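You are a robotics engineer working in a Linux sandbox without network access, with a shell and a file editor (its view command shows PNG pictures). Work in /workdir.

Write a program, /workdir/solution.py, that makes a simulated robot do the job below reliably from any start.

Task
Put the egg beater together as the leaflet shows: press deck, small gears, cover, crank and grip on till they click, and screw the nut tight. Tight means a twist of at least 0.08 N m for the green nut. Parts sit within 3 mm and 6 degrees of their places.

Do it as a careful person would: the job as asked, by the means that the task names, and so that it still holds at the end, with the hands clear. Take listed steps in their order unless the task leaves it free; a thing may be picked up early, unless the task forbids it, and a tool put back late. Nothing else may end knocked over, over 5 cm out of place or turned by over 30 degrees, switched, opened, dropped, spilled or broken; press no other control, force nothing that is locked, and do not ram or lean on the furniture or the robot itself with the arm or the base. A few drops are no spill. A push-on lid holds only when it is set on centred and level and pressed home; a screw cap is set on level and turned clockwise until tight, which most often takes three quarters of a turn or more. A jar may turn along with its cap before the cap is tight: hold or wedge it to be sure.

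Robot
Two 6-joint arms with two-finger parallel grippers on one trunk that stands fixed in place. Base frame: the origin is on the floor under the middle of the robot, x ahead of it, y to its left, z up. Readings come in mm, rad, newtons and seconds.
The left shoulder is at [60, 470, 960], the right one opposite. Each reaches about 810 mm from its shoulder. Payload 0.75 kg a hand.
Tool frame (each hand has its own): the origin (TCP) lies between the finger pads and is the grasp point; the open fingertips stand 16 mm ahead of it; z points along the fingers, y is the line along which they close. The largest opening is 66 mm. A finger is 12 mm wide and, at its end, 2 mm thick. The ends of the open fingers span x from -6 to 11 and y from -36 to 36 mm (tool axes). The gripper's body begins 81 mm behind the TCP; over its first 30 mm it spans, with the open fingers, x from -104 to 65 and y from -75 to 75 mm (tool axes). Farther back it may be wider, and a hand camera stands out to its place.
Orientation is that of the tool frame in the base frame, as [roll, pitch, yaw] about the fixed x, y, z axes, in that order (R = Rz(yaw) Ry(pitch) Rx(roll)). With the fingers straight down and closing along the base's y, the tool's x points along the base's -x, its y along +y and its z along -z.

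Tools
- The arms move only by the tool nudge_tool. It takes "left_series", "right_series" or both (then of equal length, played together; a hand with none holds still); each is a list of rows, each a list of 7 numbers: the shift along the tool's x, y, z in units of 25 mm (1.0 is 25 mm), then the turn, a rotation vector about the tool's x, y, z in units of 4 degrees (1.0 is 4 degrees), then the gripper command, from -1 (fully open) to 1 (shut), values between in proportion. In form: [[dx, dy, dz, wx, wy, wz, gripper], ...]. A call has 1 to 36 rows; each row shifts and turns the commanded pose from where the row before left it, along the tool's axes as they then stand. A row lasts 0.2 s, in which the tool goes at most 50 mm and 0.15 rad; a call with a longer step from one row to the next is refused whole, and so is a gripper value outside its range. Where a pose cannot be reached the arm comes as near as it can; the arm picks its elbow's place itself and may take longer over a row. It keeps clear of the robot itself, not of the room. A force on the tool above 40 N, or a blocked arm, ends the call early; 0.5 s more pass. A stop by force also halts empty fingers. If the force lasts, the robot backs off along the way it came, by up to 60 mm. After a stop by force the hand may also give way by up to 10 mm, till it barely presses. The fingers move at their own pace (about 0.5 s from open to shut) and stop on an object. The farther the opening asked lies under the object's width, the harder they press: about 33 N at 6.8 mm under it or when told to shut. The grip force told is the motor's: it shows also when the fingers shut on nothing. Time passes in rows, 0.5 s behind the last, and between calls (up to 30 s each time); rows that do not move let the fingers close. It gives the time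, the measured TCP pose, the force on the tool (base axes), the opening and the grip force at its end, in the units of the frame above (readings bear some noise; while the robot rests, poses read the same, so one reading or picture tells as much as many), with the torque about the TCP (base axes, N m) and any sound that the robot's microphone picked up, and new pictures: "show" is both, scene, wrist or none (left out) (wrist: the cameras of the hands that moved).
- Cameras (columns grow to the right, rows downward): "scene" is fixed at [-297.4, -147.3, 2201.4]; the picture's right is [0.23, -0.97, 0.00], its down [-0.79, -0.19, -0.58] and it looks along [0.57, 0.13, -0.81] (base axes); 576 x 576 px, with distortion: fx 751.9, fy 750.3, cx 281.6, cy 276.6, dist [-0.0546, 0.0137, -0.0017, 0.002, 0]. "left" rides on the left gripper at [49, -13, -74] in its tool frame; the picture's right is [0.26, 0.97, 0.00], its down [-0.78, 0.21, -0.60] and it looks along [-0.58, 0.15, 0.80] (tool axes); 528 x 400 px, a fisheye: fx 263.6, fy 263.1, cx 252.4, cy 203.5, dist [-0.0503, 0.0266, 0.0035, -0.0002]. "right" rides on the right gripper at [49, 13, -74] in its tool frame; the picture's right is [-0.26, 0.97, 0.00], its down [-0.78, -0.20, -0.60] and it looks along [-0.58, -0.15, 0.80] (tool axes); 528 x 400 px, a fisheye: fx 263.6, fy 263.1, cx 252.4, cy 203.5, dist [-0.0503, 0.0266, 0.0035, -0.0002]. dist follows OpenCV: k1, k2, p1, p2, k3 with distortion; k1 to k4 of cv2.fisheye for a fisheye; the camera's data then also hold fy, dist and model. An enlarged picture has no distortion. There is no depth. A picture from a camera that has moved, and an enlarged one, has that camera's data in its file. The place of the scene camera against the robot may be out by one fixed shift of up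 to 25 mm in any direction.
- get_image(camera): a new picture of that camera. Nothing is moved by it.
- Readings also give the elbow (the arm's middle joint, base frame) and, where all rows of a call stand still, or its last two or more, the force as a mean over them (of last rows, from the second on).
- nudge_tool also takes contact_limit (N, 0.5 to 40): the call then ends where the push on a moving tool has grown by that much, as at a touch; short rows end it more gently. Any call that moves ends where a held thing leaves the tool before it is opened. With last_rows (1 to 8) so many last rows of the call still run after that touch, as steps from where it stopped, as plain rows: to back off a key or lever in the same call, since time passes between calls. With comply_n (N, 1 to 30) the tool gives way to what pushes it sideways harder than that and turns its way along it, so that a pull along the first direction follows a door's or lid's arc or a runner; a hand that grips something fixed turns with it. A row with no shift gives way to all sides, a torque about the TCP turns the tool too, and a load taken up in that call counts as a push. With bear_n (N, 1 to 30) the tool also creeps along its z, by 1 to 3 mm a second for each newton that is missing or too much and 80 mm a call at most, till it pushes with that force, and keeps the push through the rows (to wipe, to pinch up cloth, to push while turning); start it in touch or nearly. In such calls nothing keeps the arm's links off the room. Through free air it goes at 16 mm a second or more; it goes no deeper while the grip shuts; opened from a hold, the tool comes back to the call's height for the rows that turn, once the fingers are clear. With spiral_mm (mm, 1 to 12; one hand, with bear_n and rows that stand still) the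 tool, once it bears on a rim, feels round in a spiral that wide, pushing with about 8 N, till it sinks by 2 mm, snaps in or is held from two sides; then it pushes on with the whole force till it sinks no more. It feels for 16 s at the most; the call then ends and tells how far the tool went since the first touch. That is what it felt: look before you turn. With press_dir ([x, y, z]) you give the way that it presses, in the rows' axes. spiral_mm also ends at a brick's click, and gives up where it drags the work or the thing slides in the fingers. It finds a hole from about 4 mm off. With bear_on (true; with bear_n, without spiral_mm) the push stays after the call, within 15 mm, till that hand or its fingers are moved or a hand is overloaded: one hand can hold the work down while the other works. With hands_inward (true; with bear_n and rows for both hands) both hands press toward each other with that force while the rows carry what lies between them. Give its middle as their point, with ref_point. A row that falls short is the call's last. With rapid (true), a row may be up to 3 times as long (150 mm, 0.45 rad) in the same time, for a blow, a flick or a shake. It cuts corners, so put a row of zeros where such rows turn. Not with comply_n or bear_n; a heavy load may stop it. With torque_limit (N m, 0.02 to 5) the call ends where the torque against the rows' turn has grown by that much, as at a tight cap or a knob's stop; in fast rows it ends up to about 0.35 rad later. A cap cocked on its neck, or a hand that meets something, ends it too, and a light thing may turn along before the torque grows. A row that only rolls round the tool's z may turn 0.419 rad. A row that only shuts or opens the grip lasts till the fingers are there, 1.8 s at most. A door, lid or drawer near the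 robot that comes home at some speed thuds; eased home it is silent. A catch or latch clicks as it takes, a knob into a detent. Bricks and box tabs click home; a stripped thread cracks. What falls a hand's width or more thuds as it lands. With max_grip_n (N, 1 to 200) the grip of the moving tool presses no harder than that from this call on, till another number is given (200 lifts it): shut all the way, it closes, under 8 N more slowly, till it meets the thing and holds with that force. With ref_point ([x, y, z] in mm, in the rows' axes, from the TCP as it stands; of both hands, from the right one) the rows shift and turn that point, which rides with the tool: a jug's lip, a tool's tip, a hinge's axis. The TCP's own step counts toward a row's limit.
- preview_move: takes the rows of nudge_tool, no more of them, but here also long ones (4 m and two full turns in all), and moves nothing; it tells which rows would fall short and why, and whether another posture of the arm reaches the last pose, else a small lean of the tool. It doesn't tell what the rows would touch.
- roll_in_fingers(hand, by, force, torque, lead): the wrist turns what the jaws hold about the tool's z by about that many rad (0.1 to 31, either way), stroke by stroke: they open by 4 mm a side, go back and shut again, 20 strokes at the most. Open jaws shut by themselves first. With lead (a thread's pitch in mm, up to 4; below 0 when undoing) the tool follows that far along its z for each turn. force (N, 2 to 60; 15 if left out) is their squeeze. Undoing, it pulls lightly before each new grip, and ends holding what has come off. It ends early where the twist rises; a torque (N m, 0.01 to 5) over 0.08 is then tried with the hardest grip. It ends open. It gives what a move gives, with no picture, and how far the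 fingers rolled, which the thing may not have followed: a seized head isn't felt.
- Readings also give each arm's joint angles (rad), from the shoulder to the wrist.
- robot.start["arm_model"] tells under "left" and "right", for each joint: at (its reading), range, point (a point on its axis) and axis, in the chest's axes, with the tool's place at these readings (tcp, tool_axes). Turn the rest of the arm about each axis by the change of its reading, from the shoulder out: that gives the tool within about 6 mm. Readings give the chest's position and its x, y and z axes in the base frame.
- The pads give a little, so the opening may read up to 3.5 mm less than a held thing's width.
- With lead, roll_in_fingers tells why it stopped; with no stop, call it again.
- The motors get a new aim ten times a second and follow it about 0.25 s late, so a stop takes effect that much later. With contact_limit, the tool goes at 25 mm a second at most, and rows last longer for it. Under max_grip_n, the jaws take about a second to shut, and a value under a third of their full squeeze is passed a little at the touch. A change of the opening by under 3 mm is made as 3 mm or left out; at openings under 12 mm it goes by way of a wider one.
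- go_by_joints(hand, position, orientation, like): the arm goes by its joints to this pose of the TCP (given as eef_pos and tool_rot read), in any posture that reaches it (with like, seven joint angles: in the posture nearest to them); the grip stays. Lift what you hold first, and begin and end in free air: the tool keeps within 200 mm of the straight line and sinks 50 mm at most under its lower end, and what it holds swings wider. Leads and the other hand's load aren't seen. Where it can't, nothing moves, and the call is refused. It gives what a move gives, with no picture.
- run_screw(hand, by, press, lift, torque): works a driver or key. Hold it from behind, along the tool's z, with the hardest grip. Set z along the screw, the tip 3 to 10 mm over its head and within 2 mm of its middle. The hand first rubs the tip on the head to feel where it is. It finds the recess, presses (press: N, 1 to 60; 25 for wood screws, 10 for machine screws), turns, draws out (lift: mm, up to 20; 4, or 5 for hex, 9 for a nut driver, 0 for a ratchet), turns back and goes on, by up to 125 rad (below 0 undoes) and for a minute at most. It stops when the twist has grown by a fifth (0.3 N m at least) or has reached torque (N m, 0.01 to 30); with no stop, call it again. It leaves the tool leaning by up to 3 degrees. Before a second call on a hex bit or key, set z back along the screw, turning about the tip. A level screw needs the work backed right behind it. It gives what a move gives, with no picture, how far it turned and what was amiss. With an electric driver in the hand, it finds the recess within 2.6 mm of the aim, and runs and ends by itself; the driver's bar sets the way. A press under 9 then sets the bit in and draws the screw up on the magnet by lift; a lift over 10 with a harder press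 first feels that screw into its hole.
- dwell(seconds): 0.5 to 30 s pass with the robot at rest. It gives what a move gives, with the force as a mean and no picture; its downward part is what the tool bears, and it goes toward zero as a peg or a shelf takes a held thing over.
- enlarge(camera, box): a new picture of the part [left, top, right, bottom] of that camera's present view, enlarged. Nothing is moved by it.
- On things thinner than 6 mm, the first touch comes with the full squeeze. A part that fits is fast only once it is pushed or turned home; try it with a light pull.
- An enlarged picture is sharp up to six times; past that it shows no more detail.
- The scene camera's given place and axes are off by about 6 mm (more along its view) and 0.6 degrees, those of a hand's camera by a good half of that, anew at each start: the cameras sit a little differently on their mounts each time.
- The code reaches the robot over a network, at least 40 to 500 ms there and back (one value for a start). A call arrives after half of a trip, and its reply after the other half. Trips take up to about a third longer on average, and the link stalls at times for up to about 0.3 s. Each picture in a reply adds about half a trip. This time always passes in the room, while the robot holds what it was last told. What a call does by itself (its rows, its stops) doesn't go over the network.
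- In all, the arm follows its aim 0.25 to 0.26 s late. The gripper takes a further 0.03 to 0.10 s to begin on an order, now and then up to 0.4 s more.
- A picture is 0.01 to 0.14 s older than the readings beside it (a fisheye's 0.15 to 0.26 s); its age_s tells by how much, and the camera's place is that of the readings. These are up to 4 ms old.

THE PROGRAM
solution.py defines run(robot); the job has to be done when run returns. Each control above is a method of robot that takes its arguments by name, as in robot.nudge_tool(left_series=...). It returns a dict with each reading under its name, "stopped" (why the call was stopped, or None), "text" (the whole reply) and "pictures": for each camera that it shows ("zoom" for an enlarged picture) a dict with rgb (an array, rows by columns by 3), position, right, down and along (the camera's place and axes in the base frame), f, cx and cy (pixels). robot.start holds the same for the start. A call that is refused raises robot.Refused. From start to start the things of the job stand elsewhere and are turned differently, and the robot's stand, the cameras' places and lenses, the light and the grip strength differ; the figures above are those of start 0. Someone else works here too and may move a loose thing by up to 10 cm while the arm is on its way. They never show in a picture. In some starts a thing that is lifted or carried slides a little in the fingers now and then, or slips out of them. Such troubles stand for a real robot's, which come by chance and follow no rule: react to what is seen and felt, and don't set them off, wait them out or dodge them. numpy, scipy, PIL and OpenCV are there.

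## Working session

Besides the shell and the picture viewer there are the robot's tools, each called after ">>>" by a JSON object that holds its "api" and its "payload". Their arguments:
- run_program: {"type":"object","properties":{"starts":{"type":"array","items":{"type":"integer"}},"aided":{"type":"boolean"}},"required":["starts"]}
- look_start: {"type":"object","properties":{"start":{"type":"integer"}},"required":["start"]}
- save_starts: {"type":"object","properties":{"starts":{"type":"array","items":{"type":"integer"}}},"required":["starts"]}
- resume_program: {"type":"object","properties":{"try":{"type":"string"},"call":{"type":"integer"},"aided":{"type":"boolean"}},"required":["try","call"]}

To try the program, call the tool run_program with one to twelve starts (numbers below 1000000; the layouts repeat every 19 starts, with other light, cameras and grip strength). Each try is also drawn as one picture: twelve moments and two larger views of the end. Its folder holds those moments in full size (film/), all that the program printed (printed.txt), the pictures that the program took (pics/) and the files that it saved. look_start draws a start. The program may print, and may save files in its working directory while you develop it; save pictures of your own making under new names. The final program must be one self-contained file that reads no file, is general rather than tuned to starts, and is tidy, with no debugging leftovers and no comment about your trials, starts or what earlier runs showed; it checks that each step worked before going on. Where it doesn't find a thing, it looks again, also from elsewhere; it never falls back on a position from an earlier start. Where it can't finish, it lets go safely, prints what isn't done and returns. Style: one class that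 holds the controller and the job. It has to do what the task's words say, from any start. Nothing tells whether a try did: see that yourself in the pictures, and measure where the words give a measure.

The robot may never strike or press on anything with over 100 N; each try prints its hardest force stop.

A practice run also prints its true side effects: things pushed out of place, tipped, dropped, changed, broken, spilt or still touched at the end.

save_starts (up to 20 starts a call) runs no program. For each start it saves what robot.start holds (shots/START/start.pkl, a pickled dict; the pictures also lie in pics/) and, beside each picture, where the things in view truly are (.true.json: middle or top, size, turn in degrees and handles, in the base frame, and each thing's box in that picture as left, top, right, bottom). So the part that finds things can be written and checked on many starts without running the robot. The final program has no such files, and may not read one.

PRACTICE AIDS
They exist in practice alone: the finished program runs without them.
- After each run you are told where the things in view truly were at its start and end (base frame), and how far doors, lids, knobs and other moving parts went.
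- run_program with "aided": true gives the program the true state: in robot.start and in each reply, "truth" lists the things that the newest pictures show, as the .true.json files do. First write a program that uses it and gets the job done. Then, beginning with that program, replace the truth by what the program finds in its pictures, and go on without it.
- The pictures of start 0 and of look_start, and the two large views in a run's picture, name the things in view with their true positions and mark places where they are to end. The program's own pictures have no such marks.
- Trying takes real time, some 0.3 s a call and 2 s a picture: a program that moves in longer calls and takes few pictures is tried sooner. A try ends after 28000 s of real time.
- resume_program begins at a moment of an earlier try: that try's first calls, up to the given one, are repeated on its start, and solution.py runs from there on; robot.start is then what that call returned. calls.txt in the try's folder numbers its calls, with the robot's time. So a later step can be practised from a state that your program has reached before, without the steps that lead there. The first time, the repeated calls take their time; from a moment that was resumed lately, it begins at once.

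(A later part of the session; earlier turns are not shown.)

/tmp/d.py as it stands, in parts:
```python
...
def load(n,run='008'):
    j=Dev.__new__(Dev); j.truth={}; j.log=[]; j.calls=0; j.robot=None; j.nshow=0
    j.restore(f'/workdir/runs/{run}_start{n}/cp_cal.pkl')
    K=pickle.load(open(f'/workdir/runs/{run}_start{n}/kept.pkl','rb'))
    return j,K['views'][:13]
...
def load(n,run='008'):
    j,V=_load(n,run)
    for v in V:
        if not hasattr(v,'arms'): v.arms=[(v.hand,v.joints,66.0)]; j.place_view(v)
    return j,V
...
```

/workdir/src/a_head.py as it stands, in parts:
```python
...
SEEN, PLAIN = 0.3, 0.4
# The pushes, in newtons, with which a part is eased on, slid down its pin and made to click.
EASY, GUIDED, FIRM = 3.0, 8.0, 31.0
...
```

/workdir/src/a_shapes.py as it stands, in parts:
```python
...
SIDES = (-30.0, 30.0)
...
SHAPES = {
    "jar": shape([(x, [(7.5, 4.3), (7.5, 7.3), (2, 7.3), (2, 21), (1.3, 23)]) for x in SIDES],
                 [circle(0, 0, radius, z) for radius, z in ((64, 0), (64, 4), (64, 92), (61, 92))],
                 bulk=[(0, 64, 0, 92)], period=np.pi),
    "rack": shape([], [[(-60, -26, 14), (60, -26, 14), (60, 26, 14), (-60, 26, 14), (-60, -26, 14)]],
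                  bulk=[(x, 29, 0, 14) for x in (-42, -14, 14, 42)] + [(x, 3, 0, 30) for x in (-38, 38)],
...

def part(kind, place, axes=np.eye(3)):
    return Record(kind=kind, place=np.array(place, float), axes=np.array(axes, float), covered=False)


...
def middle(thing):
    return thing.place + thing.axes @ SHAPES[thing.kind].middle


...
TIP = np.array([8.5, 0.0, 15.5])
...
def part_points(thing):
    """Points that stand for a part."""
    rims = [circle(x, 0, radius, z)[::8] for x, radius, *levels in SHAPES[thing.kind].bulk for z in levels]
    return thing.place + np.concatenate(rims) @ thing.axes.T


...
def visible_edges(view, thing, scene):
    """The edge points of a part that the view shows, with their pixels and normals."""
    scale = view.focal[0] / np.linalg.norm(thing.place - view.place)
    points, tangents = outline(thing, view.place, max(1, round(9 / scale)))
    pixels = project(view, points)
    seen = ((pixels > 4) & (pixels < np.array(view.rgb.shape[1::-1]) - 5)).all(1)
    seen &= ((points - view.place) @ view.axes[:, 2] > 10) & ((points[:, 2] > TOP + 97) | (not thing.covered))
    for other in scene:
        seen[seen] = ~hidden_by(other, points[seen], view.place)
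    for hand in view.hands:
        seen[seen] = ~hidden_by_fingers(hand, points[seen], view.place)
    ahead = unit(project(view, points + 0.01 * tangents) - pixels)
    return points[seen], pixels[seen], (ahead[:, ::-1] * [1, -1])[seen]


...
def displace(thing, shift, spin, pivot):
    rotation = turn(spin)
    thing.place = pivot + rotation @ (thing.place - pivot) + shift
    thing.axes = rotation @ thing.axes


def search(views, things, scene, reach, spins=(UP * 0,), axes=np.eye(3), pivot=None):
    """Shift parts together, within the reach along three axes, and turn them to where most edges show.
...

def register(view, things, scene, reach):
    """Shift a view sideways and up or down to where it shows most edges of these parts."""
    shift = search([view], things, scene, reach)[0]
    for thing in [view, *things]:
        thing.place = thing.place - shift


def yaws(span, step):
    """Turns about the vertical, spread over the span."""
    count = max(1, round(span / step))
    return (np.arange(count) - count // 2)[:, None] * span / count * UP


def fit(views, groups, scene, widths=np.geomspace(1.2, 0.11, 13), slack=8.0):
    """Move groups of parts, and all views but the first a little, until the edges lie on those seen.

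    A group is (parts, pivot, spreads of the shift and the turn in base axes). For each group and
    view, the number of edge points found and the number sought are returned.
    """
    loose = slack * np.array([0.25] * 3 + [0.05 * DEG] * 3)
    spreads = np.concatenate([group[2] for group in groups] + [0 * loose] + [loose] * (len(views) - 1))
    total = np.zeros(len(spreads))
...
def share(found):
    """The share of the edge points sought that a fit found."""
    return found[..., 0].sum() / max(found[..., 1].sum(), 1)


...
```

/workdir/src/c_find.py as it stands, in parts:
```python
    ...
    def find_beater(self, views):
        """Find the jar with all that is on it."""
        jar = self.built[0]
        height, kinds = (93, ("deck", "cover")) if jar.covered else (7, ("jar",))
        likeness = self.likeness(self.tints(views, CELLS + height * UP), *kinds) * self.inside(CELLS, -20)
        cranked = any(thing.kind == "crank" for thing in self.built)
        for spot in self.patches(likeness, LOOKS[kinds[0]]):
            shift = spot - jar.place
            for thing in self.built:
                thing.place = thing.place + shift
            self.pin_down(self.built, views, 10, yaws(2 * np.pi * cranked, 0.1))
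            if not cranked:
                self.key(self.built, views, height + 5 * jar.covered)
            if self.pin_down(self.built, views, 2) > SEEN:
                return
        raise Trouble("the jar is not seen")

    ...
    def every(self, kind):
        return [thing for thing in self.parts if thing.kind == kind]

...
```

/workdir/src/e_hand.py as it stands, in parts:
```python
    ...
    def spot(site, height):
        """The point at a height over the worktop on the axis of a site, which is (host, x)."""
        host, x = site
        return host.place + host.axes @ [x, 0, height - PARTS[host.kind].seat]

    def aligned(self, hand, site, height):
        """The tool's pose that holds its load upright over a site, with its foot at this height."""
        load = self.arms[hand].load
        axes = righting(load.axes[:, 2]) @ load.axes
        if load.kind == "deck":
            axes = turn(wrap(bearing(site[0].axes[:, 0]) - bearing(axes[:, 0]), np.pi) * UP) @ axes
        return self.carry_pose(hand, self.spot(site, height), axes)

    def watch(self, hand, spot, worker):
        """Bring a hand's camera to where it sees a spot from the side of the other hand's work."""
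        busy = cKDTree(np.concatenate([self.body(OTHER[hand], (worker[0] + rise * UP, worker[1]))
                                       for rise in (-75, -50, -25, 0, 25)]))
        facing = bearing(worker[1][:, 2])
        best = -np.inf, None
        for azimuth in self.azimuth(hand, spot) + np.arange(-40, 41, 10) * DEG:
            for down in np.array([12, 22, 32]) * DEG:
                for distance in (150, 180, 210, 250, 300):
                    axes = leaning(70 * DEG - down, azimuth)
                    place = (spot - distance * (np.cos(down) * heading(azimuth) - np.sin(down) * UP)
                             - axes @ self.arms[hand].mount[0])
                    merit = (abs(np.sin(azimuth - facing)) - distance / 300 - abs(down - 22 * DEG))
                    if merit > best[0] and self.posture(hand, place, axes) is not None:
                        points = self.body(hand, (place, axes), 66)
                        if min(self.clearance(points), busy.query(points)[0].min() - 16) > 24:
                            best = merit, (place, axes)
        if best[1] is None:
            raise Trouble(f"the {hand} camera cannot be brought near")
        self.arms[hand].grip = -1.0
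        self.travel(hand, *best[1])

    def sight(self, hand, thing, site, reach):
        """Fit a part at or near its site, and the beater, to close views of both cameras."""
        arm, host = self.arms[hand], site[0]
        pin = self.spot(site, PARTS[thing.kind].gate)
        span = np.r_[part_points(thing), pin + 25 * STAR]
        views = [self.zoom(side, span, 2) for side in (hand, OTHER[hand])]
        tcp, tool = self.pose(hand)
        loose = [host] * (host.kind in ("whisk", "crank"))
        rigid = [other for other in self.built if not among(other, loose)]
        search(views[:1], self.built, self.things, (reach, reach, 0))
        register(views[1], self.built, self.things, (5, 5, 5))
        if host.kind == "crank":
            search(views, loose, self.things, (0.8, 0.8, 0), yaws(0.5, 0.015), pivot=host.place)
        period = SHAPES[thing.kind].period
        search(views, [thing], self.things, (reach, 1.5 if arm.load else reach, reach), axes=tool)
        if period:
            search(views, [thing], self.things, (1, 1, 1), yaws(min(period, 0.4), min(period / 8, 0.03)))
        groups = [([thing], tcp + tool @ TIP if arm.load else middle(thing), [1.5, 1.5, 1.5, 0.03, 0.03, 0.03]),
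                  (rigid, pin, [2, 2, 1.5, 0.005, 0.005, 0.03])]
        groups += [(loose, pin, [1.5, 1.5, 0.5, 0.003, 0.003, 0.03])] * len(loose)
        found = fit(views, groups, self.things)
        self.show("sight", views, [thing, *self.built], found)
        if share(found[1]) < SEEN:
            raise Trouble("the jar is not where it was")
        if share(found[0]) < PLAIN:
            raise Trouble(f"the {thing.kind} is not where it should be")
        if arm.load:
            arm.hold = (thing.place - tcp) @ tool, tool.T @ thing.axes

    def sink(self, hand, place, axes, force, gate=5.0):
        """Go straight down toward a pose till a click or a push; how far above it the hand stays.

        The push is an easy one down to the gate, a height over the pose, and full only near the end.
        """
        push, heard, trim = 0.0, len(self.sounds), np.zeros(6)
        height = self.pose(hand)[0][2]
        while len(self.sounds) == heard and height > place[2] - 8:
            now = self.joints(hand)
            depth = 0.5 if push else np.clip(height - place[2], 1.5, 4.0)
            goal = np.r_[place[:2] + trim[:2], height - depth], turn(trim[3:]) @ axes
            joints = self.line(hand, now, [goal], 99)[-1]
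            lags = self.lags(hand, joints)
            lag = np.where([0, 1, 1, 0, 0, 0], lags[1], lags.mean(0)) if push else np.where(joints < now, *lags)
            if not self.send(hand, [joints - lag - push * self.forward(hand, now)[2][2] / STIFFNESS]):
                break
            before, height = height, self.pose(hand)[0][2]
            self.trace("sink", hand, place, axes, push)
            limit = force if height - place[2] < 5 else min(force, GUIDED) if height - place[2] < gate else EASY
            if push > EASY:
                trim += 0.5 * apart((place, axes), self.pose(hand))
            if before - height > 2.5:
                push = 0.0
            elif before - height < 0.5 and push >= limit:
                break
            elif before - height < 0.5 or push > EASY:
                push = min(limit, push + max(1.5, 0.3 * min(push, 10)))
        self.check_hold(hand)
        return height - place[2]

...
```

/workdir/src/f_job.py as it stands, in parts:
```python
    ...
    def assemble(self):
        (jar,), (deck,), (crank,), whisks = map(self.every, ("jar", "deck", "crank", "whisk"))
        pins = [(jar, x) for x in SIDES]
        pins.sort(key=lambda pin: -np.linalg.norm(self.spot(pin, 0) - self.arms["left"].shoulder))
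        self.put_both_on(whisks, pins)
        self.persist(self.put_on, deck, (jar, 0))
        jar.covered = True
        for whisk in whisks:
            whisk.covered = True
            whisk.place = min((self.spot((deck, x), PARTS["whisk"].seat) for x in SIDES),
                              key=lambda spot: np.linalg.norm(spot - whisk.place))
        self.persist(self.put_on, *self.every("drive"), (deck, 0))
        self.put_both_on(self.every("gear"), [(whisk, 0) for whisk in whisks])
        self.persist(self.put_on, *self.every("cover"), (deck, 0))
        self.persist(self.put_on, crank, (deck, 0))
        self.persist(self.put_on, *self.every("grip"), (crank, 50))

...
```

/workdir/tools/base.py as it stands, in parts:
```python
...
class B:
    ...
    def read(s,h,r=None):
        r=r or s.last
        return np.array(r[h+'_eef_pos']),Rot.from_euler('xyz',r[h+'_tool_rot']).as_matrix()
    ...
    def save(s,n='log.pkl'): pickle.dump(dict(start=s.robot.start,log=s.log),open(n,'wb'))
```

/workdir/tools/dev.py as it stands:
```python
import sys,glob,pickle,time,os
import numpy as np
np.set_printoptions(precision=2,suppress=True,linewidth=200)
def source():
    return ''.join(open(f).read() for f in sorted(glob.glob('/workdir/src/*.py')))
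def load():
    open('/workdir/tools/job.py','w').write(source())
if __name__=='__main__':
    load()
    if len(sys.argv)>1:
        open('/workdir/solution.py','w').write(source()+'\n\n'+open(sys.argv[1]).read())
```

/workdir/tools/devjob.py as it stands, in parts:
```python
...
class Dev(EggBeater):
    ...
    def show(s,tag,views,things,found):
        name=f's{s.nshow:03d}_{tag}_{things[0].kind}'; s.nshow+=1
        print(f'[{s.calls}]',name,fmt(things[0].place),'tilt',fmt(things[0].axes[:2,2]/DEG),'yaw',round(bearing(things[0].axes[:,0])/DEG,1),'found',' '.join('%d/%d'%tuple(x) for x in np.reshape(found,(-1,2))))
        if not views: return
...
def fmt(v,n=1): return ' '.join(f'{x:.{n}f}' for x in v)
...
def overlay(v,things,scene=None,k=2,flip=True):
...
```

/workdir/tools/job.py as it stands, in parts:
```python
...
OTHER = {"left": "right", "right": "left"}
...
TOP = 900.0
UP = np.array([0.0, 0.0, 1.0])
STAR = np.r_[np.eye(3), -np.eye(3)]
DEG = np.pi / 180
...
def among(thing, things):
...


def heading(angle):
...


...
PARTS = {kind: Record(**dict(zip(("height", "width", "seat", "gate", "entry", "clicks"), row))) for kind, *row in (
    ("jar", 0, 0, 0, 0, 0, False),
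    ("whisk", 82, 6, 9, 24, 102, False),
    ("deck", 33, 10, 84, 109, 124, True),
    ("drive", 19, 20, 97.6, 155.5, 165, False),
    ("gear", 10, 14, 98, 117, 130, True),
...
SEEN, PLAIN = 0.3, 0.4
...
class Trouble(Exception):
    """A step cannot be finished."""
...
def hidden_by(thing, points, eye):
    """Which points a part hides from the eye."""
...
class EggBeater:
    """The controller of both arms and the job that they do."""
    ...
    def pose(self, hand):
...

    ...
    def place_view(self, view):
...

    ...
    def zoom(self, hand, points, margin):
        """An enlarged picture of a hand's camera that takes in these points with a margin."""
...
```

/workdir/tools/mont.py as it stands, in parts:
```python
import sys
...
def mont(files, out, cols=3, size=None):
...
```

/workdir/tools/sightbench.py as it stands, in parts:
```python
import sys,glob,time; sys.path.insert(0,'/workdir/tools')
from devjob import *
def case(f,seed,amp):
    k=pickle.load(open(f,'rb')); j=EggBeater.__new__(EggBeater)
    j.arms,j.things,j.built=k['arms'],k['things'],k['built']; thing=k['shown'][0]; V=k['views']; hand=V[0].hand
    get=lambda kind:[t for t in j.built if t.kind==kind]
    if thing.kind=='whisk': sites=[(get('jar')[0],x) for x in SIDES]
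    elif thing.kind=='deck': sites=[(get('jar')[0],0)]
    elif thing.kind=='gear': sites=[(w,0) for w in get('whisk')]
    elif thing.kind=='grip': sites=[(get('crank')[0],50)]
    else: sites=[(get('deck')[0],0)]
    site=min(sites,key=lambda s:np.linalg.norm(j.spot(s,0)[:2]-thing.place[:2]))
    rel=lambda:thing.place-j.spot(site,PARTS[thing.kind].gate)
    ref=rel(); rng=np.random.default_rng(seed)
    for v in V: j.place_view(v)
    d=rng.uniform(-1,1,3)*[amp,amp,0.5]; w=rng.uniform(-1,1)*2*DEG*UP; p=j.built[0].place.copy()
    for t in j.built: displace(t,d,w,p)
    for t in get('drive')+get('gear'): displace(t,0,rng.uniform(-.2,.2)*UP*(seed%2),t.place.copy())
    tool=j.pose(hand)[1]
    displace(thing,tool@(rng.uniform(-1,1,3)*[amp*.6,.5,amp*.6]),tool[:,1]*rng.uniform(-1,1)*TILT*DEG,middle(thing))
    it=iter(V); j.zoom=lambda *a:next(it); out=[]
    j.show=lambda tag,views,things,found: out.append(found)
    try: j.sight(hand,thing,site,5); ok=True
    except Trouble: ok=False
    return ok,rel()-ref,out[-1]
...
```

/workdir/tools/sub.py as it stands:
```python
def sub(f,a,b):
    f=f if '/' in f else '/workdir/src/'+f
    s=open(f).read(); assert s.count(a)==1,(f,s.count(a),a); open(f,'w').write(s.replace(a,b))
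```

```bash
cd /workdir; python3 - <<'E'
import sys; sys.path.insert(0,'tools')
from sub import sub
sub('a_shapes.py','axes=np.array(axes, float), covered=False)','axes=np.array(axes, float), floor=0.0)')
sub('a_shapes.py','((points[:, 2] > TOP + 97) | (not thing.covered))','(points[:, 2] > thing.floor)')
sub('a_shapes.py','''def part(kind, place, axes=np.eye(3)):
''','''def part(kind, place, axes=np.eye(3)):
    """A part at a pose; its edges are looked for only above its floor."""
''')
sub('c_find.py','''        height, kinds = (93, ("deck", "cover")) if jar.covered else (7, ("jar",))''','''        decked, cranked = (among(*self.every(kind), self.built) for kind in ("deck", "crank"))
        height, kinds = (93, ("deck", "cover")) if decked else (7, ("jar",))''')
sub('c_find.py','''        cranked = any(thing.kind == "crank" for thing in self.built)
''','')
sub('c_find.py','5 * jar.covered','5 * decked')
sub('f_job.py','''        jar.covered = True
        for whisk in whisks:
            whisk.covered = True
''','''        jar.floor = TOP + 97
        for whisk in whisks:
            whisk.floor = TOP + 97
''')
sub('e_hand.py','''        search(views[:1], self.built, self.things, (reach, reach, 0))
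        register(views[1], self.built, self.things, (5, 5, 5))
''','''        search(views, self.built, self.things, (reach, reach, 0))
        register(views[1], self.built, self.things, (3, 3, 3))
''')
E
sed -i 's/^    get=lambda kind/    for t in j.things: t.floor=TOP+97 if getattr(t,"covered",0) else TOP+106.5 if t.kind in("drive","gear") and among(t,j.built) else getattr(t,"floor",0)\n    get=lambda kind/' tools/sightbench.py; sed -i "s/if '020_start3' in f and.*continue/pass/" tools/sightbench.py
python3 tools/dev.py; timeout 570 python3 tools/sightbench.py '020_*/s*_sight_*.pkl' 3.5
```

```text
020_start3/s016_sight_whisk 0 True -2.6 -2.4 0.1 0.73 0.74
020_start3/s016_sight_whisk 1 True -2.8 -2.6 -0.0 0.73 0.75
020_start3/s021_sight_whisk 0 True -0.2 -0.8 0.9 0.60 0.73
020_start3/s021_sight_whisk 1 True -0.3 -0.8 1.0 0.60 0.73
020_start3/s022_sight_whisk 0 True -1.6 -0.7 0.2 0.62 0.71
020_start3/s022_sight_whisk 1 True -1.7 -0.7 0.2 0.61 0.71
020_start3/s024_sight_deck 0 True -0.8 -1.9 0.4 0.86 0.81
020_start3/s024_sight_deck 1 True -0.7 -1.8 0.3 0.81 0.79
020_start3/s032_sight_gear 0 True 2.3 -2.5 -0.7 0.82 0.78
020_start3/s034_sight_gear 0 True 1.5 -2.4 -0.9 0.81 0.84
020_start3/s034_sight_gear 1 True 1.6 -0.7 -0.4 0.81 0.83
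020_start3/s036_sight_gear 0 True -4.2 3.3 1.6 0.82 0.67
020_start3/s036_sight_gear 1 True -4.2 3.3 1.5 0.81 0.67
020_start3/s037_sight_gear 0 True -4.0 -1.1 1.5 0.73 0.46
020_start3/s037_sight_gear 1 True -2.3 1.7 0.1 0.82 0.64
020_start3/s041_sight_gear 1 True -1.8 -2.7 0.6 0.82 0.59
020_start5/s016_sight_whisk 0 True -0.5 0.5 0.8 0.80 0.62
020_start5/s017_sight_whisk 0 True -0.6 -1.4 1.4 0.74 0.72
020_start5/s017_sight_whisk 1 True -0.3 -0.6 0.8 0.79 0.71
020_start5/s018_sight_whisk 0 True -1.1 -3.0 0.5 0.73 0.67
020_start5/s022_sight_whisk 1 True 0.4 0.8 -0.5 0.74 0.66
020_start5/s024_sight_deck 0 True -2.5 -2.1 3.0 0.85 0.69
020_start5/s024_sight_deck 1 True 2.0 1.1 1.9 0.85 0.69
020_start5/s032_sight_gear 1 True -2.2 -0.1 0.1 0.84 0.71
020_start5/s033_sight_gear 1 True -0.1 0.6 0.2 0.87 0.60
020_start5/s034_sight_gear 0 True -2.2 -0.3 -0.2 0.83 0.56
020_start5/s035_sight_gear 0 True -4.8 -1.7 0.3 0.85 0.47
020_start5/s035_sight_gear 1 True -2.2 -0.4 -0.2 0.85 0.50
020_start5/s036_sight_gear 0 True -1.3 0.1 -0.1 0.82 0.62
020_start5/s036_sight_gear 1 True -3.4 -1.3 0.5 0.85 0.49
020_start5/s038_sight_gear 0 True 1.1 -2.4 -1.1 0.81 0.78
020_start5/s042_sight_cover 1 True -0.5 -0.6 0.2 0.90 0.88
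020_start5/s046_sight_crank 1 True 0.6 -1.0 -0.5 0.64 0.91
33 bad of 126 time each 2.33
```

```bash
cd /workdir; cat > /tmp/s2.py <<'E'
import sys,glob; sys.path.insert(0,'/workdir/tools')
from devjob import *
for f in sorted(glob.glob('/workdir/runs/020_*/s*_sight_*.pkl')):
    k=pickle.load(open(f,'rb')); j=EggBeater.__new__(EggBeater); j.arms=k['arms']; v=k['views'][1]; p,A=v.place.copy(),v.axes.copy(); t=k['shown'][0]
    loc=(t.place-p)@A; j.place_view(v); d=t.place-(v.place+v.axes@loc)
    print(f[23:-4].replace('_sight',''),fmt(d@v.axes),'jar',fmt(k['built'][0].place-[0,0,900]),end=' | ')
E
python3 /tmp/s2.py | fold -w 230
```

```text
3/s016_whisk -0.3 -0.8 -0.5 jar 456.8 38.5 -0.8 | 3/s017_whisk -2.3 -0.9 -2.8 jar 458.0 36.4 -0.8 | 3/s018_whisk -1.9 -1.1 -2.7 jar 457.9 36.8 -1.2 | 3/s020_whisk -1.5 -2.3 -0.1 jar 457.7 37.5 -1.4 | 3/s021_whisk -2.6 -1.6 -2.0 ja
r 457.7 36.0 -0.6 | 3/s022_whisk -1.5 -1.2 -2.7 jar 456.8 37.0 -0.6 | 3/s024_deck -0.9 -1.0 -1.2 jar 455.8 37.6 0.6 | 3/s025_deck 0.1 -1.9 0.2 jar 457.0 39.2 -0.2 | 3/s026_deck 0.2 -1.6 -0.0 jar 455.9 38.5 0.6 | 3/s028_drive -1.1 
0.1 -0.3 jar 456.1 38.7 1.7 | 3/s029_drive -1.1 0.4 -0.4 jar 456.7 39.4 2.1 | 3/s030_drive -1.3 0.6 -0.4 jar 456.3 38.9 1.8 | 3/s032_gear -0.8 1.2 0.2 jar 456.8 39.5 1.5 | 3/s033_gear -1.0 0.3 0.2 jar 456.5 39.3 1.2 | 3/s034_gear 
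-1.0 0.3 -0.2 jar 456.8 39.5 1.7 | 3/s036_gear 1.8 -1.3 1.4 jar 455.4 40.4 1.1 | 3/s037_gear -0.7 -1.7 1.4 jar 458.2 39.5 -0.0 | 3/s040_gear -0.2 -1.4 0.9 jar 457.8 39.6 0.3 | 3/s041_gear -0.4 -1.3 1.1 jar 458.0 39.7 -0.1 | 3/s042
_gear -0.3 -1.5 1.3 jar 458.0 39.4 0.2 | 3/s044_cover -0.7 -0.1 -0.7 jar 457.0 38.5 0.7 | 3/s045_cover -1.0 0.6 -0.7 jar 456.0 38.3 1.4 | 3/s046_cover -0.8 -0.4 -0.5 jar 457.2 38.1 0.2 | 3/s047_cover -0.9 0.4 -1.1 jar 457.0 38.1 1
.0 | 3/s048_cover -0.6 0.9 -0.6 jar 457.1 38.3 1.2 | 3/s050_crank -1.3 0.5 0.2 jar 456.6 38.7 1.3 | 3/s051_crank -1.4 0.5 -0.1 jar 456.9 38.9 1.5 | 3/s052_crank -1.5 1.0 -0.0 jar 456.8 38.7 1.6 | 3/s054_grip -0.1 0.5 -2.2 jar 457.
4 38.9 0.9 | 3/s055_grip 0.3 0.7 -2.4 jar 456.7 39.0 1.6 | 3/s056_grip -0.3 1.9 -4.2 jar 458.1 39.4 1.0 | 5/s016_whisk -1.3 -0.7 0.5 jar 463.8 90.7 -0.5 | 5/s017_whisk -3.0 -0.2 -3.8 jar 465.8 89.1 -0.6 | 5/s018_whisk -2.4 -1.1 -1
.9 jar 465.6 89.9 -0.9 | 5/s020_whisk -1.9 -2.1 1.5 jar 465.4 90.5 -0.7 | 5/s021_whisk -2.1 -1.5 -1.1 jar 465.6 89.5 -1.2 | 5/s022_whisk -2.0 -1.1 -0.8 jar 465.7 90.0 -0.7 | 5/s024_deck -0.5 -1.3 1.9 jar 467.5 92.1 -1.7 | 5/s025_d
eck -0.2 -0.9 0.7 jar 466.0 91.9 -1.1 | 5/s026_deck -0.1 -0.5 0.6 jar 463.9 91.8 0.6 | 5/s028_drive -1.6 0.8 -0.5 jar 464.5 90.9 0.7 | 5/s029_drive -1.5 0.1 -0.3 jar 464.3 90.9 1.3 | 5/s030_drive -1.4 0.3 -0.1 jar 464.4 90.8 1.3 |
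 5/s032_gear -0.9 -0.6 0.7 jar 465.0 90.6 -0.6 | 5/s033_gear -0.7 -1.8 0.3 jar 464.8 90.4 -0.7 | 5/s034_gear -0.4 -1.2 0.6 jar 465.1 90.6 -0.1 | 5/s035_gear -0.4 -1.3 0.7 jar 465.2 90.7 -0.3 | 5/s036_gear -0.5 -1.0 0.4 jar 464.8 9
1.6 -0.0 | 5/s038_gear -1.0 0.8 0.7 jar 465.4 91.8 1.1 | 5/s039_gear -0.9 0.1 0.3 jar 465.0 91.9 0.4 | 5/s040_gear -0.5 0.4 0.0 jar 465.3 92.1 0.8 | 5/s042_cover -1.2 -1.6 1.3 jar 465.5 92.2 0.2 | 5/s043_cover -0.9 -0.3 0.8 jar 46
5.3 92.1 0.8 | 5/s044_cover -0.9 -0.4 0.3 jar 464.5 92.0 0.6 | 5/s046_crank -1.7 1.2 0.3 jar 464.0 92.3 1.1 | 5/s047_crank -1.6 1.0 -0.2 jar 463.7 92.2 1.1 | 5/s048_crank -1.1 0.7 -0.2 jar 464.2 92.0 1.3 | 5/s050_grip 0.2 1.6 -2.3
 jar 464.1 92.2 0.9 | 5/s051_grip 0.9 1.2 -2.6 jar 463.9 91.8 0.2 | 5/s052_grip -0.3 1.6 -2.6 jar 465.5 93.0 0.8 | 5/s054_nut 0.4 -1.3 3.0 jar 465.7 92.7 -0.7 | 5/s055_nut 0.2 -0.9 4.0 jar 466.4 92.8 -0.0 | 5/s056_nut 0.0 -1.6 3.0
 jar 466.4 92.0 -0.8 | 
```

```bash
cd /workdir; cat > tools/sightbench.py <<'E'
import os; os.environ['OMP_NUM_THREADS']=os.environ['OPENBLAS_NUM_THREADS']='1'
import sys,glob,time; sys.path.insert(0,'/workdir/tools')
from devjob import *
cv2.setNumThreads(1)
def case(f,seed,amp,grads,tilt):
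    k=pickle.load(open(f,'rb')); j=EggBeater.__new__(EggBeater)
    j.arms,j.things,j.built=k['arms'],k['things'],k['built']; thing=k['shown'][0]; V=k['views']; hand=V[0].hand
    for v,g in zip(V,grads): v.gradients=g
    for t in j.things: t.floor=TOP+97 if getattr(t,"covered",0) else TOP+106.5 if t.kind in("drive","gear") and among(t,j.built) else getattr(t,"floor",0)
    get=lambda kind:[t for t in j.built if t.kind==kind]
    if get('deck'):
        for w in get('whisk'): w.place=min((j.spot((get('deck')[0],x),9) for x in SIDES),key=lambda s:np.linalg.norm(s-w.place))
    if thing.kind=='whisk': sites=[(get('jar')[0],x) for x in SIDES]
    elif thing.kind=='deck': sites=[(get('jar')[0],0)]
    elif thing.kind=='gear': sites=[(w,0) for w in get('whisk')]
    elif thing.kind=='grip': sites=[(get('crank')[0],50)]
    else: sites=[(get('deck')[0],0)]
    site=min(sites,key=lambda s:np.linalg.norm(j.spot(s,0)[:2]-thing.place[:2]))
    rel=lambda:thing.place-j.spot(site,PARTS[thing.kind].gate)
    ref=rel(); rng=np.random.default_rng(seed)
    for v in V: j.place_view(v)
    d=rng.uniform(-1,1,3)*[amp,amp,1]; w=rng.uniform(-1,1)*2*DEG*UP; p=j.built[0].place.copy()
    for t in j.built: displace(t,d,w,p)
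    tool=j.pose(hand)[1]
    displace(thing,tool@(rng.uniform(-1,1,3)*[amp*.6,.5,amp*.6]),tool[:,1]*rng.uniform(-1,1)*tilt*DEG+rng.uniform(-1,1)*2*DEG*UP,thing.place+PARTS[thing.kind].height*UP)
    it=iter(V); j.zoom=lambda *a:next(it); out=[]
    j.show=lambda tag,views,things,found: out.append(found)
    try: j.sight(hand,thing,site,5); ok=True
    except Trouble: ok=False
    return ok,rel()-ref,out[-1]
def many(a):
    n,f=a; grads=[{},{}]; R=[case(f,n*10+s,float(sys.argv[2]),grads,float(sys.argv[3])) for s in range(4)]
    E=np.array([r[1] for r in R]); best=int(np.argmax([share(r[2][0])+share(r[2][1]) for r in R])); dev=np.linalg.norm((E-E[best])*[1,1,.5],axis=1)
    bad=sum((d>0.8) or not r[0] for d,r in zip(dev,R))
    return bad,f"{f[14:-4].replace('_sight','')} dev {fmt(dev)} ok {''.join('01'[r[0]] for r in R)} best-ref {fmt(E[best])}" if bad or np.linalg.norm(E[best][:2])>1.2 else None
if __name__=='__main__':
    from multiprocessing import Pool
    t0=time.time(); F=sorted(glob.glob('/workdir/runs/'+sys.argv[1])); R=Pool(2).map(many,list(enumerate(F)),1)
    print('\n'.join(r[1] for r in R if r[1])); print(sum(r[0] for r in R),'bad of',4*len(F),'time each',round((time.time()-t0)/2/len(F),2))
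E
cat > /tmp/e.py <<'E'
import sys; sys.path.insert(0,'/workdir/tools')
from sub import sub
import re
s=open('/workdir/src/e_hand.py').read()
a=s.index('    def sight('); b=s.index('    def sink(')
s=s[:a]+'''    def sight(self, hand, thing, site, reach):
        """Fit a part at or near its site, and the beater, to close views of both cameras."""
        arm, host = self.arms[hand], site[0]
        pin = self.spot(site, PARTS[thing.kind].gate)
        span = np.r_[part_points(thing), pin + 25 * STAR]
        views = [self.zoom(side, span, 2) for side in (hand, OTHER[hand])]
        tcp, tool = self.pose(hand)
        loose = [host] * (host.kind == "crank")
        rigid = [other for other in self.built if not among(other, loose) and other is not thing]
        period = SHAPES[thing.kind].period
        if period:
            search(views[:1], [thing], self.things, (reach, reach, 0), yaws(min(period, 0.4), min(period / 8, 0.03)),
                   views[0].axes)
        shifts = np.array([[glance(view, things, self.things, reach + 2) for view in views]
                           for things in ([thing], rigid)])
        triangulate(views, [[thing], rigid + loose], shifts)
        if loose:
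            search(views, loose, self.things, (0.8, 0.8, 0), yaws(0.5, 0.015), pivot=host.place)
        groups = [([thing], tcp + tool @ TIP if arm.load else middle(thing), [1.5, 1.5, 1.5, 0.03, 0.03, 0.03]),
                  (rigid, pin, [2, 2, 1.5, 0.005, 0.005, 0.03])]
        groups += [(loose, pin, [1.5, 1.5, 0.5, 0.003, 0.003, 0.03])] * len(loose)
        found = fit(views, groups, self.things)
        self.show("sight", views, [thing, *self.built], found)
        if share(found[1]) < SEEN:
            raise Trouble("the jar is not where it was")
        if share(found[0]) < PLAIN:
            raise Trouble(f"the {thing.kind} is not where it should be")
        if arm.load:
            arm.hold = (thing.place - tcp) @ tool, tool.T @ thing.axes

'''+s[b:]
open('/workdir/src/e_hand.py','w').write(s)
s=open('/workdir/src/a_shapes.py').read()
a=s.index('def register('); b=s.index('def yaws(')
s=s[:a]+'''def glance(view, things, scene, reach):
    """How far across one view parts lie from where they are thought to, and the score of their edges there."""
    shift, score = search([view], things, scene, (reach, reach, 0), axes=view.axes)
    for thing in things:
        thing.place = thing.place - shift
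    return np.r_[(shift @ view.axes)[:2], score]


def triangulate(views, groups, glances):
    """Shift groups of parts, and the second of two views a little, to suit the glances at them."""
    rows, sides = [np.diag([0.25] * 3 * len(groups) + [0.6] * 3)], [np.zeros(3 * len(groups) + 3)]
    for g, pair in enumerate(glances):
        for v, (view, (*shift, score)) in enumerate(zip(views, pair)):
            weight = 3 * np.clip(score / 25, 0, 1)
            rows.append(weight * np.kron(np.r_[np.eye(len(groups))[g], -v], view.axes.T[:2]))
            sides.append(weight * np.array(shift))
    shifts = np.linalg.lstsq(np.concatenate(rows), np.concatenate(sides), rcond=None)[0].reshape(-1, 3)
    for things, shift in zip([*groups, views[1:]], shifts):
        for thing in things:
            thing.place = thing.place + shift


'''+s[b:]
open('/workdir/src/a_shapes.py','w').write(s)
E
cp -r src /tmp/src_old
python3 - <<'E'
import sys; sys.path.insert(0,'/workdir/tools')
from sub import sub
sub('e_hand.py','''loose = [host] * (host.kind in ("whisk", "crank"))''','''loose = [host] * (host.kind == "crank")''')
E
python3 tools/dev.py; timeout 280 python3 tools/sightbench.py '020_*/s*_sight_*.pkl' 3 2; cp -r src /tmp/src_v1; python3 /tmp/e.py;  python3 tools/dev.py; timeout 290 python3 tools/sightbench.py '020_*/s*_sight_*.pkl' 3 2
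```

```text
020_start3/s016_whisk dev 3.7 3.1 0.0 1.9 ok 1111 best-ref 0.3 -0.1 -0.0
020_start3/s017_whisk dev 0.0 0.7 1.4 0.1 ok 1111 best-ref -0.0 -0.0 0.1
020_start3/s018_whisk dev 0.2 0.0 0.1 5.5 ok 1111 best-ref -0.1 -0.1 0.0
020_start3/s021_whisk dev 0.0 0.7 0.1 1.1 ok 1111 best-ref -0.2 -0.8 1.0
020_start3/s022_whisk dev 3.3 1.2 1.1 0.0 ok 1111 best-ref -0.8 -1.0 1.1
020_start3/s024_deck dev 1.1 0.2 0.2 0.0 ok 1111 best-ref -0.9 -1.9 0.4
020_start3/s025_deck dev 0.0 0.0 4.7 1.5 ok 1111 best-ref -0.1 -0.1 0.0
020_start3/s026_deck dev 0.0 2.0 1.8 1.9 ok 1111 best-ref -1.4 -1.0 1.2
020_start3/s032_gear dev 0.2 3.7 3.1 0.0 ok 1111 best-ref -0.0 0.1 0.0
020_start3/s033_gear dev 3.1 3.1 0.0 3.1 ok 1111 best-ref 1.8 -2.2 -1.5
020_start3/s034_gear dev 0.0 0.0 3.4 0.0 ok 1111 best-ref 0.0 0.0 0.0
020_start3/s036_gear dev 0.0 0.0 0.9 3.3 ok 1111 best-ref -3.2 2.8 1.7
020_start3/s037_gear dev 3.4 6.8 0.1 0.0 ok 1111 best-ref -0.6 1.6 0.2
020_start3/s040_gear dev 0.5 3.4 0.0 2.7 ok 1111 best-ref 1.1 -0.1 -0.0
020_start3/s041_gear dev 0.1 0.2 2.9 0.0 ok 1111 best-ref 1.1 -0.3 -0.0
020_start3/s042_gear dev 1.4 3.5 6.2 0.0 ok 1111 best-ref 0.4 0.0 0.0
020_start5/s016_whisk dev 1.3 0.0 0.7 2.0 ok 1111 best-ref 1.0 -0.1 -0.1
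020_start5/s017_whisk dev 1.8 0.1 0.0 1.6 ok 1111 best-ref -0.4 -0.9 1.2
020_start5/s018_whisk dev 0.5 0.0 2.6 0.2 ok 1111 best-ref -0.0 0.1 -0.2
020_start5/s021_whisk dev 0.2 0.0 0.9 0.8 ok 1111 best-ref -0.1 0.1 0.0
020_start5/s022_whisk dev 0.0 0.9 0.9 0.8 ok 1111 best-ref 0.4 0.7 -0.4
020_start5/s024_deck dev 0.1 0.0 1.1 2.2 ok 1111 best-ref -2.8 -2.2 3.1
020_start5/s025_deck dev 1.8 0.0 1.7 0.0 ok 1111 best-ref 0.2 0.2 -0.1
020_start5/s028_drive dev 2.1 0.0 0.0 0.0 ok 1111 best-ref 0.0 -0.0 0.0
020_start5/s030_drive dev 3.1 0.0 0.0 3.1 ok 1111 best-ref 0.0 -0.0 -0.0
020_start5/s032_gear dev 0.0 0.0 2.9 2.9 ok 1111 best-ref -0.0 0.2 -0.1
020_start5/s033_gear dev 6.4 0.7 0.0 0.6 ok 1111 best-ref -0.3 1.2 -0.0
020_start5/s034_gear dev 0.1 0.2 0.0 1.5 ok 1111 best-ref -0.2 0.7 -0.1
020_start5/s035_gear dev 0.0 4.1 1.6 3.9 ok 1111 best-ref -0.3 1.1 -0.1
020_start5/s036_gear dev 3.5 3.8 0.0 3.7 ok 1111 best-ref -0.1 0.4 0.1
020_start5/s038_gear dev 0.0 0.0 2.6 0.0 ok 1111 best-ref -0.1 0.2 0.0
020_start5/s042_cover dev 0.3 0.4 0.0 1.6 ok 1111 best-ref -1.3 -1.5 0.5
020_start5/s047_crank dev 2.1 0.0 0.1 0.1 ok 1111 best-ref 0.0 -0.0 -0.0
020_start5/s051_grip dev 0.0 0.0 2.0 0.0 ok 1111 best-ref 0.0 0.0 0.0
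62 bad of 252 time each 2.06
020_start3/s016_whisk dev 0.4 0.0 1.0 2.4 ok 1111 best-ref -0.4 0.0 0.0
020_start3/s021_whisk dev 1.6 0.6 0.6 0.0 ok 1111 best-ref 1.2 -0.3 -0.2
020_start3/s022_whisk dev 1.9 1.4 1.3 0.0 ok 1111 best-ref -0.8 -0.9 1.2
020_start3/s024_deck dev 4.0 0.1 0.0 0.0 ok 1111 best-ref -0.7 -1.8 0.3
020_start3/s033_gear dev 0.0 0.0 0.0 1.2 ok 1111 best-ref -0.1 0.0 -0.0
020_start3/s036_gear dev 0.0 0.0 0.0 0.0 ok 1111 best-ref -3.2 2.8 1.7
020_start3/s037_gear dev 0.0 0.0 0.0 0.1 ok 1111 best-ref -0.6 1.6 0.2
020_start3/s040_gear dev 0.0 0.0 0.0 0.0 ok 1111 best-ref 1.6 0.2 -0.1
020_start3/s042_gear dev 1.4 0.1 0.0 0.0 ok 1111 best-ref 0.4 0.0 0.0
020_start3/s052_crank dev 2.5 0.0 0.1 1.7 ok 1111 best-ref 0.1 -0.1 0.0
020_start3/s054_grip dev 3.0 0.0 0.0 0.0 ok 1111 best-ref -0.0 0.3 0.2
020_start3/s055_grip dev 0.0 0.0 0.1 3.0 ok 1111 best-ref -0.0 0.1 0.1
020_start5/s016_whisk dev 0.0 0.2 0.7 2.4 ok 1111 best-ref 0.4 -0.3 -0.1
020_start5/s017_whisk dev 0.2 1.3 1.2 0.0 ok 1111 best-ref -0.4 -0.8 0.6
020_start5/s020_whisk dev 0.7 1.3 0.0 1.0 ok 1111 best-ref -0.0 -0.5 0.5
020_start5/s021_whisk dev 0.0 0.3 1.0 0.3 ok 1111 best-ref -0.0 -0.2 0.3
020_start5/s022_whisk dev 0.2 0.8 0.0 0.9 ok 1111 best-ref 0.5 0.6 -0.4
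020_start5/s024_deck dev 0.0 1.6 1.9 1.4 ok 1111 best-ref -3.1 -2.4 3.2
020_start5/s025_deck dev 0.0 5.4 1.7 1.4 ok 1111 best-ref -0.2 1.7 0.9
020_start5/s035_gear dev 0.1 0.0 0.4 0.4 ok 1111 best-ref -0.3 1.2 -0.0
020_start5/s036_gear dev 0.0 0.2 1.2 0.7 ok 1111 best-ref -0.0 0.1 0.1
020_start5/s048_crank dev 0.0 0.1 0.1 2.9 ok 1111 best-ref 0.0 -0.0 0.0
020_start5/s051_grip dev 1.0 0.0 1.0 1.0 ok 1111 best-ref 1.6 1.4 -1.1
32 bad of 252 time each 1.59
```

```bash
cd /workdir; grep -n "def glance\|def triangulate\|def register" src/*.py; python3 - <<'E'
import sys; sys.path.insert(0,'/workdir/tools')
from sub import sub
sub('e_hand.py','''        shifts = np.array([[glance(view, things, self.things, reach + 2) for view in views]
                           for things in ([thing], rigid)])
        triangulate(views, [[thing], rigid + loose], shifts)
        if loose:
            search(views, loose, self.things, (0.8, 0.8, 0), yaws(0.5, 0.015), pivot=host.place)
        groups = [([thing], tcp + tool @ TIP if arm.load else middle(thing), [1.5, 1.5, 1.5, 0.03, 0.03, 0.03]),
                  (rigid, pin, [2, 2, 1.5, 0.005, 0.005, 0.03])]
        groups += [(loose, pin, [1.5, 1.5, 0.5, 0.003, 0.003, 0.03])] * len(loose)
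        found = fit(views, groups, self.things)
''','''        groups = [([thing], tcp + tool @ TIP if arm.load else middle(thing), [1.5, 1.5, 1.5, 0.03, 0.03, 0.03]),
                  (rigid, pin, [2, 2, 1.5, 0.005, 0.005, 0.03])]
        groups += [(loose, pin, [1.5, 1.5, 0.5, 0.003, 0.003, 0.03])] * len(loose)
        for within, widths in ((reach + 2, WIDTHS[:6]), (4, WIDTHS[2:])):
            glances = [[glance(view, things, self.things, within) for view in views] for things in ([thing], rigid)]
            triangulate(views, [[thing], rigid + loose], glances)
            if loose:
                search(views, loose, self.things, (0.8, 0.8, 0), yaws(0.5, 0.015), pivot=host.place)
            found = fit(views, groups, self.things, widths)
''')
sub('a_shapes.py','widths=np.geomspace(1.2, 0.11, 13)','widths=WIDTHS')
sub('a_head.py','''# The pushes, in newtons''','''# How far from the model's edges a fit looks for those seen, round by round.
WIDTHS = np.geomspace(1.2, 0.11, 13)
# The pushes, in newtons''')
E
python3 tools/dev.py; timeout 500 python3 tools/sightbench.py '020_*/s*_sight_*.pkl' 3 2
```

```text
src/a_shapes.py:289:def glance(view, things, scene, reach):
src/a_shapes.py:297:def triangulate(views, groups, glances):
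020_start3/s021_whisk dev 0.2 0.4 0.0 1.0 ok 1111 best-ref -0.1 -0.8 0.9
020_start3/s022_whisk dev 1.7 0.1 0.0 0.0 ok 1111 best-ref -0.9 -1.0 1.2
020_start3/s024_deck dev 4.3 0.0 0.0 0.0 ok 1111 best-ref -0.7 -1.8 0.3
020_start3/s036_gear dev 0.0 0.0 0.0 0.0 ok 1111 best-ref -3.2 2.9 1.7
020_start3/s037_gear dev 0.0 0.0 0.0 0.1 ok 1111 best-ref -0.6 1.6 0.2
020_start3/s040_gear dev 0.0 0.0 0.0 0.0 ok 1111 best-ref 1.7 0.2 -0.1
020_start3/s042_gear dev 0.0 0.0 1.3 1.3 ok 1111 best-ref 1.8 0.1 0.0
020_start3/s052_crank dev 2.5 0.0 0.2 0.1 ok 1111 best-ref 0.1 -0.2 0.0
020_start3/s054_grip dev 3.0 0.0 0.0 0.0 ok 1111 best-ref -0.1 0.3 0.3
020_start3/s055_grip dev 0.0 0.0 0.0 3.1 ok 1111 best-ref -0.0 0.1 0.1
020_start5/s016_whisk dev 0.0 0.3 0.6 1.1 ok 1111 best-ref 0.7 -0.3 -0.1
020_start5/s017_whisk dev 0.2 0.7 1.1 0.0 ok 1111 best-ref -0.5 -0.7 0.7
020_start5/s021_whisk dev 0.2 0.8 0.9 0.0 ok 1111 best-ref 0.0 0.1 -0.0
020_start5/s022_whisk dev 0.0 0.8 0.0 0.8 ok 1111 best-ref 0.5 0.6 -0.4
020_start5/s024_deck dev 0.0 1.5 2.0 1.7 ok 1111 best-ref -3.1 -2.3 3.2
020_start5/s025_deck dev 1.7 5.0 0.0 2.2 ok 1111 best-ref 0.2 0.2 -0.1
020_start5/s033_gear dev 0.0 0.0 0.0 0.0 ok 1111 best-ref -0.4 1.2 -0.0
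020_start5/s035_gear dev 0.0 0.0 0.0 0.0 ok 1111 best-ref -0.4 1.2 -0.0
020_start5/s040_gear dev 1.1 0.0 0.0 1.1 ok 1111 best-ref -0.4 1.3 -0.1
020_start5/s048_crank dev 0.0 0.1 0.1 2.9 ok 1111 best-ref 0.0 -0.0 0.0
020_start5/s051_grip dev 0.0 0.0 0.0 0.0 ok 1111 best-ref 2.3 2.1 -1.6
22 bad of 252 time each 2.16
```

```bash
cd /workdir; cat > /tmp/s3.py <<'E'
import sys; sys.path.insert(0,'/workdir/tools')
import sightbench as B
from devjob import *
ims=[]
orig=EggBeater.sight
def sight(j,*a):
    old=j.show
    def show(tag,views,things,found):
        old(tag,views,things,found); ims.extend(overlay(v,things,j.things,k=1) for v in views)
    j.show=show; return orig(j,*a)
EggBeater.sight=sight
for f in sys.argv[1:]:
    n,s=f.split(':'); print(B.case(f'/workdir/runs/{n}.pkl',int(s),3,[{},{}],2)[:2])
mont(ims,'/workdir/v/a.jpg',2)
im=Image.open('/workdir/v/a.jpg'); im.thumbnail((1300,900)); im.save('/workdir/v/a.jpg')
E
python3 /tmp/s3.py 020_start5/s033_sight_gear:1 020_start3/s040_sight_gear:1
```

```text
(True, array([-0.35,  1.21, -0.03]))
(True, array([ 1.68,  0.22, -0.12]))
```

View /workdir/v/a.jpg

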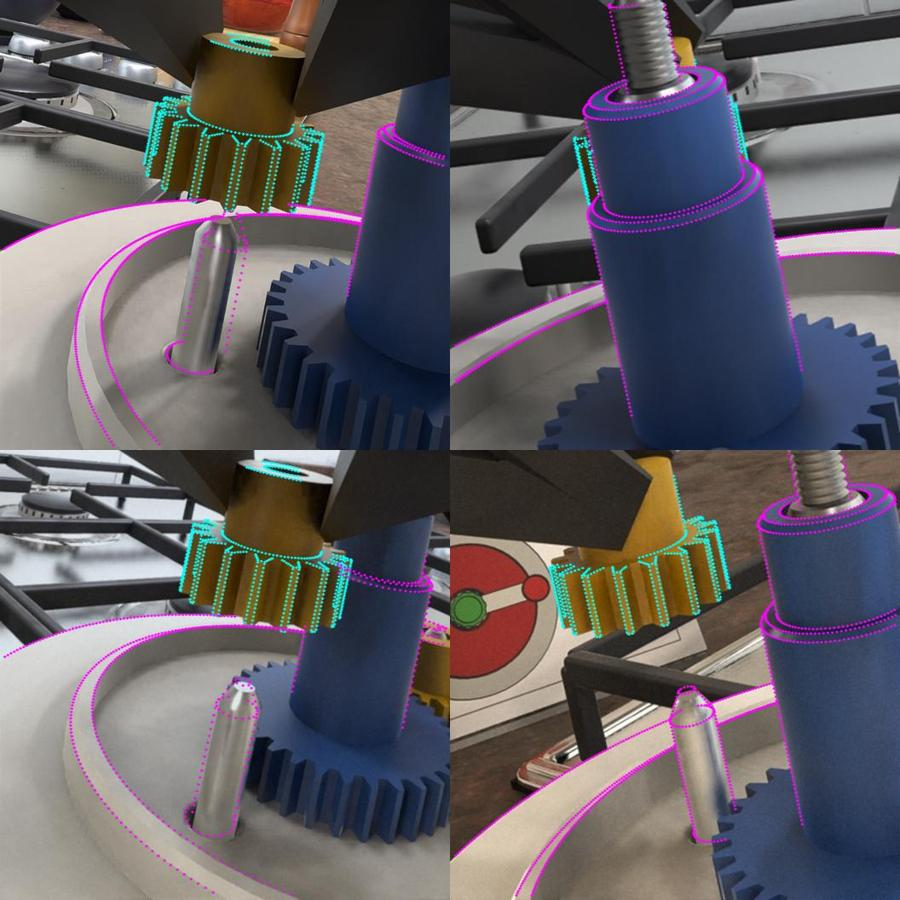

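```bash
cd /workdir; python3 - <<'E'
import sys; sys.path.insert(0,'/workdir/tools')
from sub import sub
sub('e_hand.py','''loose = [host] * (host.kind == "crank")''','''loose = [host] * (host.kind in ("whisk", "crank"))
        if host.kind == "whisk":
            self.centre(host)''')
sub('e_hand.py','''            if loose:
                search(views, loose, self.things, (0.8, 0.8, 0), yaws(0.5, 0.015), pivot=host.place)
''','''            if host.kind == "crank":
                search(views, loose, self.things, (0.8, 0.8, 0), yaws(0.5, 0.015), pivot=host.place)
            elif loose and within > 4:
                search(views, loose, self.things, (1.7, 1.7, 0))
''')
sub('e_hand.py','''    def aligned(self''','''    def centre(self, whisk):
        """Take a whisk to stand in the middle of its hole in the deck."""
        (deck,) = self.every("deck")
        holes = [self.spot((deck, x), PARTS["whisk"].seat) for x in SIDES]
        whisk.place, whisk.axes = min(holes, key=lambda hole: np.linalg.norm(hole - whisk.place)), deck.axes

    def aligned(self''')
sub('e_hand.py','''                    place = (spot - distance * (np.cos(down) * heading(azimuth) - np.sin(down) * UP)
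                             - axes @ self.arms[hand].mount[0])
                    merit = (abs(np.sin(azimuth - facing)) - distance / 300 - abs(down - 22 * DEG))
''','''                    eye = spot - distance * (np.cos(down) * heading(azimuth) - np.sin(down) * UP)
                    place = eye - axes @ self.arms[hand].mount[0]
                    front = spot - 14 * heading(azimuth) + 5 * STAR
                    hidden = np.any([hidden_by(thing, front, eye) for thing in self.built], 0).mean()
                    merit = abs(np.sin(azimuth - facing)) - distance / 300 - abs(down - 22 * DEG) - hidden
''')
sub('f_job.py','''        jar.floor = TOP + 97
        for whisk in whisks:
            whisk.floor = TOP + 97
            whisk.place = min((self.spot((deck, x), PARTS["whisk"].seat) for x in SIDES),
                              key=lambda spot: np.linalg.norm(spot - whisk.place))
''','''        for whisk in whisks:
            self.centre(whisk)
''')
E
grep -n "floor" src/*.py | cut -c1-150; python3 tools/dev.py; timeout 500 python3 tools/sightbench.py '020_*/s*_sight_gear.pkl' 3 2
```

```text
src/a_shapes.py:93:    """A part at a pose; its edges are looked for only above its floor."""
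src/a_shapes.py:94:    return Record(kind=kind, place=np.array(place, float), axes=np.array(axes, float), floor=0.0)
src/a_shapes.py:237:    seen &= ((points - view.place) @ view.axes[:, 2] > 10) & (points[:, 2] > thing.floor)multiprocessing.pool.RemoteTraceback: 
"""
Traceback (most recent call last):
  File "/workdir/tools/sightbench.py", line 32, in many
    n,f=a; grads=[{},{}]; R=[case(f,n*10+s,float(sys.argv[2]),grads,float(sys.argv[3])) for s in range(4)]
                             ~~~~^^^^^^^^^^^^^^^^^^^^^^^^^^^^^^^^^^^^^^^^^^^^^^^^^^^^^^
  File "/workdir/tools/sightbench.py", line 28, in case
    try: j.sight(hand,thing,site,5); ok=True
         ~~~~~~~^^^^^^^^^^^^^^^^^^^
  File "/workdir/tools/job.py", line 1439, in sight
    self.centre(host)
    ~~~~~~~~~~~^^^^^^
  File "/workdir/tools/job.py", line 1394, in centre
    (deck,) = self.every("deck")
              ~~~~~~~~~~^^^^^^^^
  File "/workdir/tools/job.py", line 1198, in every
    return [thing for thing in self.parts if thing.kind == kind]
                               ^^^^^^^^^^
AttributeError: 'EggBeater' object has no attribute 'parts'. Did you mean: 'arms'?
"""

The above exception was the direct cause of the following exception:

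Traceback (most recent call last):
  File "/workdir/tools/sightbench.py", line 38, in <module>
    t0=time.time(); F=sorted(glob.glob('/workdir/runs/'+sys.argv[1])); R=Pool(2).map(many,list(enumerate(F)),1)
                                                                         ~~~~~~~~~~~^^^^^^^^^^^^^^^^^^^^^^^^^^^
AttributeError: 'EggBeater' object has no attribute 'parts'
```

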